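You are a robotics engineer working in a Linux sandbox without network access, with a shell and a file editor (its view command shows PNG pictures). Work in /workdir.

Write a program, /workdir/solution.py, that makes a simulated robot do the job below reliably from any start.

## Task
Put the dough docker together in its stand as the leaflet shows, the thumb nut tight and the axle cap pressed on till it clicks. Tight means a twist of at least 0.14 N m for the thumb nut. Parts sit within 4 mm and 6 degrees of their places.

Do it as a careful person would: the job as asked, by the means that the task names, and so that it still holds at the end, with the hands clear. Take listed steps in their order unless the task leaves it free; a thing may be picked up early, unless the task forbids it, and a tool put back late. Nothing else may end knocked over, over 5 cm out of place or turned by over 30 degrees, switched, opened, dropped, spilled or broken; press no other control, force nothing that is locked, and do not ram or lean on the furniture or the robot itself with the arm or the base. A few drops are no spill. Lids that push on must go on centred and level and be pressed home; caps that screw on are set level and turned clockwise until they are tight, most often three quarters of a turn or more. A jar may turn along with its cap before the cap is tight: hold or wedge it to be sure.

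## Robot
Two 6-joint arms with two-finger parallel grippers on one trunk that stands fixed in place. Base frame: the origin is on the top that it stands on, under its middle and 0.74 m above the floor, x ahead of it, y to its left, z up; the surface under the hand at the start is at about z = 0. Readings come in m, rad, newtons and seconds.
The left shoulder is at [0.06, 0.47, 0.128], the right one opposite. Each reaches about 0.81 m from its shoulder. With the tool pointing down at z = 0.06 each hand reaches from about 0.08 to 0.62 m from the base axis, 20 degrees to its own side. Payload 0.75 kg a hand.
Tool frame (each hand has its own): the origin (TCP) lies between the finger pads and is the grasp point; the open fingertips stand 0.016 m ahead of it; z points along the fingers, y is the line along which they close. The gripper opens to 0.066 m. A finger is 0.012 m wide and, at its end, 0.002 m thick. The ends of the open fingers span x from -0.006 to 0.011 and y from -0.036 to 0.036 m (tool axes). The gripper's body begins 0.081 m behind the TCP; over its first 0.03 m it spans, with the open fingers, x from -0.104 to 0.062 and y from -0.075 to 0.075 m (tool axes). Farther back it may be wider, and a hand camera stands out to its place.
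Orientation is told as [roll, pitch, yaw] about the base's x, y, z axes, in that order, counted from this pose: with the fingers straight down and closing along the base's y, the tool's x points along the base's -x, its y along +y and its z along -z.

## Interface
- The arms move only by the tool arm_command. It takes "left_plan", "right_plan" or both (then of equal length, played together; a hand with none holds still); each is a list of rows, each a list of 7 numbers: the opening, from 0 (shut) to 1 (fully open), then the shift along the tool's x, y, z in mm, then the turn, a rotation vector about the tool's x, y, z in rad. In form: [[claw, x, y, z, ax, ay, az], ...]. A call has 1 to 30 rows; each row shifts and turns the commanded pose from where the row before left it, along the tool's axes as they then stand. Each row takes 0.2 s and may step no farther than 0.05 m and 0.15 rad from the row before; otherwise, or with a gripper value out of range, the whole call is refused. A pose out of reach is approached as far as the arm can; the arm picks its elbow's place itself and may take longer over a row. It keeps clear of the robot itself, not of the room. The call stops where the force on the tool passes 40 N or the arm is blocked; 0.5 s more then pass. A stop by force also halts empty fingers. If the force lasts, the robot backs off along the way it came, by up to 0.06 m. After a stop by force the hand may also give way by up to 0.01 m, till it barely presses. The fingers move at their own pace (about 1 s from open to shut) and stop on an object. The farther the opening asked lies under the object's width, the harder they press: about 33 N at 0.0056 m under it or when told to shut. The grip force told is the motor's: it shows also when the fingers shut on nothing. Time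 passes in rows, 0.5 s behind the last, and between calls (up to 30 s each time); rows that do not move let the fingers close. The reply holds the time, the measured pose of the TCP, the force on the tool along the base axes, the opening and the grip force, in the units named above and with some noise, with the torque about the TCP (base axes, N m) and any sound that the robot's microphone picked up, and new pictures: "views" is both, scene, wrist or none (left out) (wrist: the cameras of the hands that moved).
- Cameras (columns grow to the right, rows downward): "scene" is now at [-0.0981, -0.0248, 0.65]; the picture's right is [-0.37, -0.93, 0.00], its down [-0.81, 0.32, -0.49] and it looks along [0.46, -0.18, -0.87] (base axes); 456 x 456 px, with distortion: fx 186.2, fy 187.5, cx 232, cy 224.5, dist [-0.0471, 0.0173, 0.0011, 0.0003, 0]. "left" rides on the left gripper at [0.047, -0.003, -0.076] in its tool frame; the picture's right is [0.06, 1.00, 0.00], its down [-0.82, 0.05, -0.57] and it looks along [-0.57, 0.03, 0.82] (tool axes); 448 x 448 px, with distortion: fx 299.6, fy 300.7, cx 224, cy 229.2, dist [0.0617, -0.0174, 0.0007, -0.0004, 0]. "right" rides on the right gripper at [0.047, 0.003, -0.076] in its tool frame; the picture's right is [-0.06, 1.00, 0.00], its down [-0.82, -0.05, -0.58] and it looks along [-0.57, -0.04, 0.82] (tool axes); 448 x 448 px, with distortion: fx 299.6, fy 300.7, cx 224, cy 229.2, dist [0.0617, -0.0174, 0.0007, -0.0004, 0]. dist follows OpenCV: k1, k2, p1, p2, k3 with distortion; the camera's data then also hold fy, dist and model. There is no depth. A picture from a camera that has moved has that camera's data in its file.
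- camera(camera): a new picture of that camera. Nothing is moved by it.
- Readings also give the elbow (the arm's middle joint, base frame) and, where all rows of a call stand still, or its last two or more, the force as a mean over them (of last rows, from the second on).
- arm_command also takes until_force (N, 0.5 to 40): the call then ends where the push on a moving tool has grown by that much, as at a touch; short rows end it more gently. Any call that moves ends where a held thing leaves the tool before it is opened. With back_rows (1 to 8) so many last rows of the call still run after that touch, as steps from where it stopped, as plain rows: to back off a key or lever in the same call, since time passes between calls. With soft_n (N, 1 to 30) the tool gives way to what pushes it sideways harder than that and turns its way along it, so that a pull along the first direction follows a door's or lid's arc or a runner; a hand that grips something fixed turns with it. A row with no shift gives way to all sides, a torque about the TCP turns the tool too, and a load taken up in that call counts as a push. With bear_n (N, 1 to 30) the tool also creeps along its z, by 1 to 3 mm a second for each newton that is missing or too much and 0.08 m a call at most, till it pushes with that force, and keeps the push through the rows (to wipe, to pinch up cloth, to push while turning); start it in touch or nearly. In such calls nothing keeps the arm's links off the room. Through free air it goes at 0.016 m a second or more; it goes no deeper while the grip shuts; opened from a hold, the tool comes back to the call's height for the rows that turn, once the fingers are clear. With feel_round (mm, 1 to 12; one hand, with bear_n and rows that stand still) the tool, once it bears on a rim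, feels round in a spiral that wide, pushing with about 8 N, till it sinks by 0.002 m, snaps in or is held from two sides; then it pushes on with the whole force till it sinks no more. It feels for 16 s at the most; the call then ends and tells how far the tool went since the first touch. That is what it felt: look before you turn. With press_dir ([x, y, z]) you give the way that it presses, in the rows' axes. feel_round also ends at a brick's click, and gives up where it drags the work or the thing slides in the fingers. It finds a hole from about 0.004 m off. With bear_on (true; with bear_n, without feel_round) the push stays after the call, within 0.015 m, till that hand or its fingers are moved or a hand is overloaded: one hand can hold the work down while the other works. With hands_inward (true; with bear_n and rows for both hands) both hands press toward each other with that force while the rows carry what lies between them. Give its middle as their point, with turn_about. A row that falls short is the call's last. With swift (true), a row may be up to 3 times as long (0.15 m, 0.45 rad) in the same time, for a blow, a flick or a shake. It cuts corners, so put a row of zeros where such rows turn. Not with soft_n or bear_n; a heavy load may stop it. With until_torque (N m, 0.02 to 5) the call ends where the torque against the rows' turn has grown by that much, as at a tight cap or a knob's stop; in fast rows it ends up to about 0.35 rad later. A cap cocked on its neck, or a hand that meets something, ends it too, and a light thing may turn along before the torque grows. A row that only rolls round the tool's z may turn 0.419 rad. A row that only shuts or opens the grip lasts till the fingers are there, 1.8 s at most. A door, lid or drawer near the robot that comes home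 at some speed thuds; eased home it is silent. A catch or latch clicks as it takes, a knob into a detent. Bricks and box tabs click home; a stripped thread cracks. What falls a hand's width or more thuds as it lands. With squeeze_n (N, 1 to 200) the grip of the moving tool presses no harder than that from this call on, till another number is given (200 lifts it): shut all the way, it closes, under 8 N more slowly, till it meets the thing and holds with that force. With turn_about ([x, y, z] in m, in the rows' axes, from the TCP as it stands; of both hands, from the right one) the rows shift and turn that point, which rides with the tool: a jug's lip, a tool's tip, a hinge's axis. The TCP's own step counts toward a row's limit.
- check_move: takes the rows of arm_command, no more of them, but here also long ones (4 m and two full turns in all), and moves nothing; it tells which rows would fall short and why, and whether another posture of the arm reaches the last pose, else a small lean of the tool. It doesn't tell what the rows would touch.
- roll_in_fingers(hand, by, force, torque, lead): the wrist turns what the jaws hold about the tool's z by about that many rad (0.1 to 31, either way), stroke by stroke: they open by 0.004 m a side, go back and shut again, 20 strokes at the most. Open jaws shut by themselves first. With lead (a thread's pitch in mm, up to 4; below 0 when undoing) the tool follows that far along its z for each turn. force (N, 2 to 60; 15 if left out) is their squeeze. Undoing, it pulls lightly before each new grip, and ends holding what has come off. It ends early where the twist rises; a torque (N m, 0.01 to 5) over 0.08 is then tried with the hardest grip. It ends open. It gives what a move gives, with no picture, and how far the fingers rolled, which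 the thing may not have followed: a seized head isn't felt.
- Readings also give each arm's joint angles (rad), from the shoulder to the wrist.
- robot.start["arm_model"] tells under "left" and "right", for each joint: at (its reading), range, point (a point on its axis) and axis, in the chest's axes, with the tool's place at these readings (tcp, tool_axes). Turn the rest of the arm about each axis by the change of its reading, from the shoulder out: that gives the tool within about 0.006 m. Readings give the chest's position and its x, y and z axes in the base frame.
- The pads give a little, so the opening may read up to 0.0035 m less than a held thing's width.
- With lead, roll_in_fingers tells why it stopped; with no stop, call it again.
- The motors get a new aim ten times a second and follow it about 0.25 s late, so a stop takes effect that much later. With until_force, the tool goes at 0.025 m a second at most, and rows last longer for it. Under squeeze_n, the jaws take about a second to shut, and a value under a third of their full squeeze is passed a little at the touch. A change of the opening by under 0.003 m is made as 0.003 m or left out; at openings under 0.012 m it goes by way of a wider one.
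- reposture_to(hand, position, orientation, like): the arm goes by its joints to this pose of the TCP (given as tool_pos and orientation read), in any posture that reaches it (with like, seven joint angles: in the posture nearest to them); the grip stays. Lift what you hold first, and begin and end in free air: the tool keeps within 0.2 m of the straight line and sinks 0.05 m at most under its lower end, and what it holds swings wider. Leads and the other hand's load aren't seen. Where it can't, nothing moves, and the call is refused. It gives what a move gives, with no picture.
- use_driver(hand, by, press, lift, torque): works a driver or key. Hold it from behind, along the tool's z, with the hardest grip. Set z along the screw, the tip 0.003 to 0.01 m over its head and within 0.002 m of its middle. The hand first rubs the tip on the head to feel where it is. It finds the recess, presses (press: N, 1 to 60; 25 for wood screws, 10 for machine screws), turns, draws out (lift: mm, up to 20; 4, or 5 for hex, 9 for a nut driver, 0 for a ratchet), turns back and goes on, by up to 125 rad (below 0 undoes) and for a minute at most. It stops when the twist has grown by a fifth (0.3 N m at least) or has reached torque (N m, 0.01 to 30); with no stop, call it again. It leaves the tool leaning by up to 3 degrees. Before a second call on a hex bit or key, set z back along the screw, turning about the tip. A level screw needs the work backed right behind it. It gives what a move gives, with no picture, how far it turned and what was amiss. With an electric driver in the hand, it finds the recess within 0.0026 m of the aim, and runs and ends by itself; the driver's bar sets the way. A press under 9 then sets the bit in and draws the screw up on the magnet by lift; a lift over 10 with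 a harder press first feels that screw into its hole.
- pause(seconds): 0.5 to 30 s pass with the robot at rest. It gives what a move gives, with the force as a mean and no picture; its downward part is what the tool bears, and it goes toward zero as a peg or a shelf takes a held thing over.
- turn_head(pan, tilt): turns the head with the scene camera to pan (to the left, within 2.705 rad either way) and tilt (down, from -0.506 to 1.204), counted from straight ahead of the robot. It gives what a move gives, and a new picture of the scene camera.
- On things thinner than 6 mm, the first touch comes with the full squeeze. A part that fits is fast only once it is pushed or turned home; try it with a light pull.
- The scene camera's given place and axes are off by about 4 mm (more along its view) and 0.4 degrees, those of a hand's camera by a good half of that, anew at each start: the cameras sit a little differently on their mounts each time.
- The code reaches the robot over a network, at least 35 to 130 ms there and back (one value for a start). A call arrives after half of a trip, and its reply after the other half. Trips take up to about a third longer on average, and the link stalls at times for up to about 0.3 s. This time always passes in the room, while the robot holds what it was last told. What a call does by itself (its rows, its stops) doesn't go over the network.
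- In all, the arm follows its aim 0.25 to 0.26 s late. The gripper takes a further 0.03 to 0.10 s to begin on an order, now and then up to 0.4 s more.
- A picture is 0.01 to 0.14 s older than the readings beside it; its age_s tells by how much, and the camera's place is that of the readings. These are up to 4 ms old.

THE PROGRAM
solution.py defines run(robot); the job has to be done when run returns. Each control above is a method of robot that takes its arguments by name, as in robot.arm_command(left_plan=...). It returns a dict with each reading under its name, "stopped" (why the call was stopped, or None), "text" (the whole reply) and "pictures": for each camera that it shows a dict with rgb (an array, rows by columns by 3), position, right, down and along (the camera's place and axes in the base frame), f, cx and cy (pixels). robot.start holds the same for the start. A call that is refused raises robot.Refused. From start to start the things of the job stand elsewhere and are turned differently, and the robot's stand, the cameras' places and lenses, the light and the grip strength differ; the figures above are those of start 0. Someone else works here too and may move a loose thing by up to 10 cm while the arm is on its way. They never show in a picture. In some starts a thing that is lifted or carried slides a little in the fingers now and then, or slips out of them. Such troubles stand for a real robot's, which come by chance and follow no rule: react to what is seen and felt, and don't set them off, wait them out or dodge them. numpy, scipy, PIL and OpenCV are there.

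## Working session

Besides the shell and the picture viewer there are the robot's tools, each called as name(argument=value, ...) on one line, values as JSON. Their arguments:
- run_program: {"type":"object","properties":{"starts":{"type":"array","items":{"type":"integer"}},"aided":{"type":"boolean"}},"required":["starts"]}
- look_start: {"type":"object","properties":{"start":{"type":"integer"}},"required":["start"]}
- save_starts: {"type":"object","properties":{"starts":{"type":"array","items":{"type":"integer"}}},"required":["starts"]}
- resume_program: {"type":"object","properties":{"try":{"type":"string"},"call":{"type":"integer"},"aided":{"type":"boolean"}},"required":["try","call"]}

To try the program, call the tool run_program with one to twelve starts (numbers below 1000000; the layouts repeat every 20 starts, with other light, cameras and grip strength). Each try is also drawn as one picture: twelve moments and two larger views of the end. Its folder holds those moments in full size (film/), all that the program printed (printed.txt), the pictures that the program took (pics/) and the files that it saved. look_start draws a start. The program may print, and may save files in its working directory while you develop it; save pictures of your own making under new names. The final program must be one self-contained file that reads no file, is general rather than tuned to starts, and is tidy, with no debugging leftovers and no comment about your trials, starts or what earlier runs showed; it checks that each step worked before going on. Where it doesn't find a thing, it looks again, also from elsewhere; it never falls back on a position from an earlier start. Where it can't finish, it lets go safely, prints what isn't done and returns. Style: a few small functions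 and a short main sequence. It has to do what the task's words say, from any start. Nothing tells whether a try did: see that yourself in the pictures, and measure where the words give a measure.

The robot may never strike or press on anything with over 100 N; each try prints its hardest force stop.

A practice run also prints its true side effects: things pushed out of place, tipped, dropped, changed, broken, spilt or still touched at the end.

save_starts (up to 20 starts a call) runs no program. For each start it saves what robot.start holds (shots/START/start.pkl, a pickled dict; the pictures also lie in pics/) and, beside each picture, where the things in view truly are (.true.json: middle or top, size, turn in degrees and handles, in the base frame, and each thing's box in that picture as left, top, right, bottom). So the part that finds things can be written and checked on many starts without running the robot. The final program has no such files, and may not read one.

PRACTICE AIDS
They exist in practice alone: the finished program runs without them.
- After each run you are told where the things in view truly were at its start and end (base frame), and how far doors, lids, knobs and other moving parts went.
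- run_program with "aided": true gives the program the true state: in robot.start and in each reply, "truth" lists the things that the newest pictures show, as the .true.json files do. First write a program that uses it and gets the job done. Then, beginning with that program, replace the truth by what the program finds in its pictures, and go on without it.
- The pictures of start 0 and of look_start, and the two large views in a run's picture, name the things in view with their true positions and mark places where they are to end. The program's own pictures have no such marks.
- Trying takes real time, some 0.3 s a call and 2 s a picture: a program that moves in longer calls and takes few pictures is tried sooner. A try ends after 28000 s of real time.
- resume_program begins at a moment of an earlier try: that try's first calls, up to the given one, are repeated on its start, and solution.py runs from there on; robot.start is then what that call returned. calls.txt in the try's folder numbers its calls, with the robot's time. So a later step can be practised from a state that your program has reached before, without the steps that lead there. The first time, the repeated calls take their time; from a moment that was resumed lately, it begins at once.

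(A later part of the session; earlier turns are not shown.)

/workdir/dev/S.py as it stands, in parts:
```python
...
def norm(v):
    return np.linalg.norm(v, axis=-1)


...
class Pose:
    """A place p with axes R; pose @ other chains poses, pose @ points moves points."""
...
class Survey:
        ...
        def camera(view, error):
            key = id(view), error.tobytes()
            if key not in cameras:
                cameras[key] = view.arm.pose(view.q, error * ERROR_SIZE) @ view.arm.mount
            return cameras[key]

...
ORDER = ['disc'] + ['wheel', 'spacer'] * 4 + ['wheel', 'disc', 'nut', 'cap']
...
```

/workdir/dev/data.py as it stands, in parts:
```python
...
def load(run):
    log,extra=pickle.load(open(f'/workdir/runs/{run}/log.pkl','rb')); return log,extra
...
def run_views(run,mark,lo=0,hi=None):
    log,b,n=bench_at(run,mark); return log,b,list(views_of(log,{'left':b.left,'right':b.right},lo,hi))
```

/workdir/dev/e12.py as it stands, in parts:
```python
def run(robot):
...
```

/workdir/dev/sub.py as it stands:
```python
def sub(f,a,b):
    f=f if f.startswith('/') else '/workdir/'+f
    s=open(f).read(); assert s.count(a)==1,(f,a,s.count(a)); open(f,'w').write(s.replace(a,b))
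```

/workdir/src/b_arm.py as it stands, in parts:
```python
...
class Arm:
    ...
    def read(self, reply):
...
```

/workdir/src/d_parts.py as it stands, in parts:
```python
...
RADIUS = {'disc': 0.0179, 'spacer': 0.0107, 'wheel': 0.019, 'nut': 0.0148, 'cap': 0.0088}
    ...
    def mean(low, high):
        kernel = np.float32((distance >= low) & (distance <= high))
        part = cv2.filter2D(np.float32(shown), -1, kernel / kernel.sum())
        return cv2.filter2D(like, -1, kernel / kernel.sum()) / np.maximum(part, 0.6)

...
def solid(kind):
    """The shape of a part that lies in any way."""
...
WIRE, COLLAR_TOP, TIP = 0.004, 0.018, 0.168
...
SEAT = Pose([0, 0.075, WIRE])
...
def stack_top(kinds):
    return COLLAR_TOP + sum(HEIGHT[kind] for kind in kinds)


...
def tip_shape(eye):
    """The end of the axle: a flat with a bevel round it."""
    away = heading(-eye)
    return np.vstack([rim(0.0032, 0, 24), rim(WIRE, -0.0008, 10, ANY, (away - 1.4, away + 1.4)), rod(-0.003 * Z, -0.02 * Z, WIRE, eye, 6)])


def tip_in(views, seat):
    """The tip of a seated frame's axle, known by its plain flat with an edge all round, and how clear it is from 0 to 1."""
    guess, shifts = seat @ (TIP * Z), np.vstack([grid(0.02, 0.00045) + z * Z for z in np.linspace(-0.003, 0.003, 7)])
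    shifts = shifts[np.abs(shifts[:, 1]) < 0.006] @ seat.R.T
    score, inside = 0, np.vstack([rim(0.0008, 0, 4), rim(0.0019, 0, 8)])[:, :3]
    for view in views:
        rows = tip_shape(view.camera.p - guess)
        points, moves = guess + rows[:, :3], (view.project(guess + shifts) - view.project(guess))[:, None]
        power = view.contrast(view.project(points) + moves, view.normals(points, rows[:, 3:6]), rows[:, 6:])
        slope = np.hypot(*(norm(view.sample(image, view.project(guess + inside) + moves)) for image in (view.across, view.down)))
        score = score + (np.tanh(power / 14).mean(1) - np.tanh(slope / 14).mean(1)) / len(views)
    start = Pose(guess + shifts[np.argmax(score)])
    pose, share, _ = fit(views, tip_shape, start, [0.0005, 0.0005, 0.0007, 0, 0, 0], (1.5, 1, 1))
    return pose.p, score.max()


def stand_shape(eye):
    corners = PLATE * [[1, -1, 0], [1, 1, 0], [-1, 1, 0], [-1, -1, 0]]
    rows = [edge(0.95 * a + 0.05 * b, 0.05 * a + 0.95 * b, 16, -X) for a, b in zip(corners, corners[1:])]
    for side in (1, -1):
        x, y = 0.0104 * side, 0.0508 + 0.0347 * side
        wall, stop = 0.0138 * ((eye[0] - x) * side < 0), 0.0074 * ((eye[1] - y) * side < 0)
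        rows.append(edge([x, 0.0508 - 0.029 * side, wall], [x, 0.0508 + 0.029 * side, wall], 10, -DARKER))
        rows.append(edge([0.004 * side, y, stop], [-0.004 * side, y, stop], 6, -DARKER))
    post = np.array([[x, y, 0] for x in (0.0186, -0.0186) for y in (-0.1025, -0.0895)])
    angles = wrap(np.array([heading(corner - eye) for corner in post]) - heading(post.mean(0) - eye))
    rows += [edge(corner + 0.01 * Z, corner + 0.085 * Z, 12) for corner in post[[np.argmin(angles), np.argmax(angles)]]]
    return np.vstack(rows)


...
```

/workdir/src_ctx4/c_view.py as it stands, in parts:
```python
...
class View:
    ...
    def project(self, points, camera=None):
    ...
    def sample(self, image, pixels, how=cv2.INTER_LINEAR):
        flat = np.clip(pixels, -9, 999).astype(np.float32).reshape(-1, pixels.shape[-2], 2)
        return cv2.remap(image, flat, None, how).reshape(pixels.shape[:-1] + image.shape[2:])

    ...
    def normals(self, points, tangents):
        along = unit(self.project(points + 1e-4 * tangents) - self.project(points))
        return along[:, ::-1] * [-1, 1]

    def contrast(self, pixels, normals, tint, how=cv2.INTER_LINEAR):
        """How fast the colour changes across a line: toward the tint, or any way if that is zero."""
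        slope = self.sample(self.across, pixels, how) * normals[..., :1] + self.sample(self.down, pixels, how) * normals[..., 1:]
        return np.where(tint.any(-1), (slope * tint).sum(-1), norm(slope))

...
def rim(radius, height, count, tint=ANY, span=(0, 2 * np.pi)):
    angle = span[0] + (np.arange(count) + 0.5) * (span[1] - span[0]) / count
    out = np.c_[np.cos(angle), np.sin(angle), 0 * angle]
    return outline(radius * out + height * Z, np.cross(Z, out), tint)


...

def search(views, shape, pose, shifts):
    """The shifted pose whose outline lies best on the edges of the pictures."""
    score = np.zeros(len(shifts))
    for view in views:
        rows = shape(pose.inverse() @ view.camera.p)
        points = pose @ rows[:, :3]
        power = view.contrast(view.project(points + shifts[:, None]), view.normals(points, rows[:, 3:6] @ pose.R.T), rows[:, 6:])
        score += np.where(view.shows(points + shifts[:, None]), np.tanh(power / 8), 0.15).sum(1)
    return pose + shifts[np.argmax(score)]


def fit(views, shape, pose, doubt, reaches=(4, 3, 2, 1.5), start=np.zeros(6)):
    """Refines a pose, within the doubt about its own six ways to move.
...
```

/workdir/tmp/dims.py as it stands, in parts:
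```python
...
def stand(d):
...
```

```bash
cd /workdir; cat > tmp/ed.py <<'E'
import sys; sys.path.insert(0,'dev')
from sub import sub
sub('src/c_view.py','''def search(views, shape, pose, shifts):
    """The shifted pose whose outline lies best on the edges of the pictures."""
    score = np.zeros(len(shifts))''','''def on_edges(views, shape, pose, shifts):
    """For each shift of a pose, how well the outline lies on the edges of the pictures, from 0 to 1."""
    score = np.zeros(len(shifts))''')
sub('src/c_view.py','''np.tanh(power / 8), 0.15).sum(1)
    return pose + shifts[np.argmax(score)]
''','''np.tanh(power / 8), 0.15).mean(1)
    return score / len(views)


def search(views, shape, pose, shifts):
    return pose + shifts[np.argmax(on_edges(views, shape, pose, shifts))]
''')
s=open('src/d_parts.py').read()
a=s.index('def tip_in'); b=s.index('def stand_shape')
s=s[:a]+'''def on_top(kind):
    """The shape of the uppermost part on the axle."""
    return solid(kind) if kind == 'cap' else lambda eye: rim(RADIUS[kind] - 0.0002, 0, 40)


def tip_in(views, seat, tops, bare=True):
    """The tip of a seated frame's axle, and how clear it is.

    A bare tip is a plain flat with an edge all round. The kinds and heights of parts that may be uppermost help to find it.
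    """
    leans = (np.arange(-44, 45)[:, None, None] * X + np.arange(-13, 14)[:, None] * Y).reshape(-1, 3) @ seat.R.T * 0.00045
    rims = [on_edges(views, on_top(kind), seat @ Pose(height * Z), leans * height / TIP) for kind, height in tops]
    rims, guess = np.max(rims + [np.zeros(len(leans))], 0), seat @ (TIP * Z)
    if not bare:
        return guess + leans[np.argmax(rims)], rims.max()
    shifts = np.vstack([leans + z * Z for z in np.linspace(-0.003, 0.003, 7)])
    score, inside = 0, np.vstack([rim(0.0008, 0, 4), rim(0.0019, 0, 8)])[:, :3]
    for view in views:
        rows = tip_shape(view.camera.p - guess)
        points, moves = guess + rows[:, :3], (view.project(guess + shifts) - view.project(guess))[:, None]
        power = view.contrast(view.project(points) + moves, view.normals(points, rows[:, 3:6]), rows[:, 6:])
        slope = np.hypot(*(norm(view.sample(image, view.project(guess + inside) + moves)) for image in (view.across, view.down)))
        score = score + (np.tanh(power / 14).mean(1) - np.tanh(slope / 14).mean(1)) / len(views)
    support = np.tile(cv2.dilate(rims.reshape(89, 27), np.ones((9, 9))).ravel(), 7)
    best = np.argmax(score + 0.6 * support)
    tip_in.last = score[best], support[best], np.median(rims), np.max((score + 0.6 * support)[norm((shifts - shifts[best])[:, :2]) > 0.003])  # dbg
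    pose = fit(views, tip_shape, Pose(guess + shifts[best]), [0.0005, 0.0005, 0.0007, 0, 0, 0], (1.5, 1, 1))[0]
    return pose.p, score[best] + 0.6 * (support[best] - np.median(rims))


'''+s[b:]
open('src/d_parts.py','w').write(s)
E
python3 tmp/ed.py; dev/mk.sh >/dev/null
cat > tmp/a8.py <<'E'
import sys; sys.path.insert(0,'dev')
from data import *
import time
def go(run,marks):
    log,(M,_)=load(run)
    log,b,V=run_views(run,marks)
    seat=b.stand@SEAT; tip=seat@(TIP*Z)
    V=[v for v in V if norm(v.tool.p-tip)<.09]
    pairs=[(a,c) for a,c in zip(V,V[1:]) if c.i-a.i==2 and a.arm is c.arm and 0.06<norm(a.tool.p-c.tool.p)<.1]
    for a,c in pairs:
        n=sum(1 for k,(i,_) in M.items() if k.startswith('ring') and i<a.i)+(11 if run.startswith('023') else 0)
        if a.i>531: break
        tops=[(ORDER[n-1],stack_top(ORDER[:n]))]*(n>0)
        if not (0.0495>a.gap or a.gap>.0505): tops+=[(ORDER[n],stack_top(ORDER[:n+1])+m) for m in (0,.008)[:1+(ORDER[n]=='nut')]]
        t0=time.time(); p,cl=tip_in([a,c],seat,tops); dt=time.time()-t0; L=tip_in.last
        far=[tip_in([a,c],seat+s,tops)[1] for s in ([.035,0,0],[0,-.03,0],[-.02,.03,0])]
        print(a.i,n,'%.0f'%(a.gap*1000),((p-tip)*1000).round(1),'clear %.2f'%cl,np.round(L,2),'margin %.2f'%(L[0]+.6*L[1]-L[3]),'wrong',np.round(far,2),'%.1fs'%dt)
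go('022_start22','ring11'); go('023_start22','cap')
E
python3 tmp/a8.py
```

```text
21 0 66 [ 6.8  5.9 -3. ] clear 0.18 [0.18 0.   0.   0.16] margin 0.02 wrong [0.21 0.19 0.1 ] 0.2s
23 0 66 [-5.9  1.8  0. ] clear 0.24 [0.24 0.   0.   0.13] margin 0.11 wrong [0.15 0.16 0.14] 0.2s
114 0 33 [-0.7  1.2 -0.1] clear 0.70 [0.7  0.   0.   0.32] margin 0.38 wrong [0.19 0.26 0.31] 0.2s
128 0 50 [-3.   1.4 -0.9] clear 0.70 [0.66 0.96 0.89 0.85] margin 0.38 wrong [0.21 0.17 0.3 ] 0.2s
147 1 54 [-3.2 -0.4  1. ] clear 0.64 [0.63 0.3  0.28 0.46] margin 0.35 wrong [0.28 0.29 0.26] 0.2s
161 1 50 [-3.2 -0.3  0.9] clear 0.63 [0.53 0.74 0.58 0.66] margin 0.31 wrong [0.23 0.28 0.29] 0.2s
180 2 21 [-3.1  1.8 -0.5] clear 0.78 [0.7  0.64 0.5  0.65] margin 0.43 wrong [0.26 0.25 0.24] 0.2s
194 2 50 [-3.9  1.7 -0.1] clear 0.79 [0.65 0.95 0.72 0.91] margin 0.32 wrong [0.29 0.25 0.26] 0.3s
213 3 54 [-4.3 -0.4  0.7] clear 0.54 [0.52 0.32 0.29 0.38] margin 0.34 wrong [0.17 0.23 0.36] 0.2s
227 3 50 [-3.6 -0.5  0.9] clear 0.65 [0.48 0.78 0.49 0.6 ] margin 0.35 wrong [0.19 0.46 0.33] 0.2s
246 4 20 [-3.2  1.7 -1. ] clear 0.86 [0.67 0.8  0.49 0.64] margin 0.51 wrong [0.18 0.3  0.3 ] 0.2s
260 4 50 [-3.5  1.3 -0.1] clear 0.79 [0.63 0.94 0.69 0.79] margin 0.41 wrong [0.21 0.31 0.46] 0.2s
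280 5 54 [-3.5 -0.8  0.6] clear 0.61 [0.57 0.41 0.35 0.48] margin 0.34 wrong [0.27 0.2  0.34] 0.2s
294 5 50 [-5.  -1.5 -0.2] clear 0.74 [0.54 0.84 0.5  0.58] margin 0.47 wrong [0.29 0.36 0.34] 0.2s
315 6 20 [-5.3  0.4 -1. ] clear 0.86 [0.62 0.86 0.46 0.62] margin 0.52 wrong [0.19 0.28 0.27] 0.2s
329 6 50 [-3.9  1.2 -1.1] clear 0.80 [0.63 0.93 0.65 0.71] margin 0.49 wrong [0.38 0.34 0.18] 0.3s
349 7 54 [-4.5 -0.2  0.8] clear 0.66 [0.58 0.56 0.43 0.53] margin 0.39 wrong [0.29 0.32 0.23] 0.2s
363 7 50 [-2.7 -0.8  1. ] clear 0.75 [0.54 0.84 0.48 0.64] margin 0.40 wrong [0.29 0.35 0.18] 0.3s
382 8 21 [-2.2  1.  -0. ] clear 0.97 [0.73 0.84 0.44 0.67] margin 0.56 wrong [0.28 0.22 0.23] 0.2s
396 8 50 [-2.9  1.5  0.2] clear 0.90 [0.71 0.94 0.63 0.78] margin 0.50 wrong [0.31 0.36 0.32] 0.2s
415 9 54 [-2.7 -0.6  1. ] clear 0.78 [0.61 0.77 0.5  0.75] margin 0.33 wrong [0.27 0.27 0.39] 0.2s
429 9 50 [-4.4 -0.6 -0.3] clear 0.81 [0.57 0.83 0.44 0.59] margin 0.48 wrong [0.31 0.45 0.4 ] 0.2s
449 10 33 [-4.4  1.3 -1. ] clear 0.88 [0.69 0.69 0.38 0.6 ] margin 0.51 wrong [0.2  0.3  0.24] 0.2s
463 10 50 [-6.5  1.6  0.1] clear 0.65 [0.38 0.99 0.54 0.78] margin 0.20 wrong [0.19 0.27 0.32] 0.2s
468 10 50 [-6.8  2.1 -2. ] clear 0.93 [0.64 0.99 0.51 0.78] margin 0.46 wrong [0.27 0.26 0.24] 0.2s
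486 11 28 [-7.   2.3  0.2] clear 0.85 [0.56 0.88 0.41 0.75] margin 0.34 wrong [0.23 0.29 0.26] 0.2s
497 11 28 [-6.9  2.2  0. ] clear 0.89 [0.61 0.87 0.41 0.74] margin 0.40 wrong [0.27 0.31 0.31] 0.3s
508 11 28 [-7.2  2.3  0.7] clear 0.84 [0.55 0.88 0.41 0.74] margin 0.34 wrong [0.24 0.29 0.28] 0.2s
523 11 50 [-10.8   1.6  -3.1] clear 0.60 [0.34 0.98 0.54 0.68] margin 0.24 wrong [0.25 0.33 0.3 ] 0.3s
528 11 50 [-9.8  1.7 -0.3] clear 0.79 [0.54 0.97 0.56 0.74] margin 0.38 wrong [0.27 0.39 0.28] 0.3s
3 11 50 [-6.6  1.5  0.1] clear 0.91 [0.62 0.99 0.51 0.75] margin 0.47 wrong [0.26 0.31 0.24] 0.3s
21 11 28 [-6.8  2.3 -0.1] clear 0.86 [0.58 0.88 0.42 0.7 ] margin 0.41 wrong [0.24 0.28 0.28] 0.2s
36 11 50 [-10.    0.9  -1. ] clear 0.55 [0.29 0.98 0.55 0.7 ] margin 0.18 wrong [0.24 0.38 0.32] 0.3s
160 11 50 [0.6 0.9 0.1] clear 0.82 [0.58 0.97 0.56 0.78] margin 0.38 wrong [0.25 0.32 0.3 ] 0.3s
```

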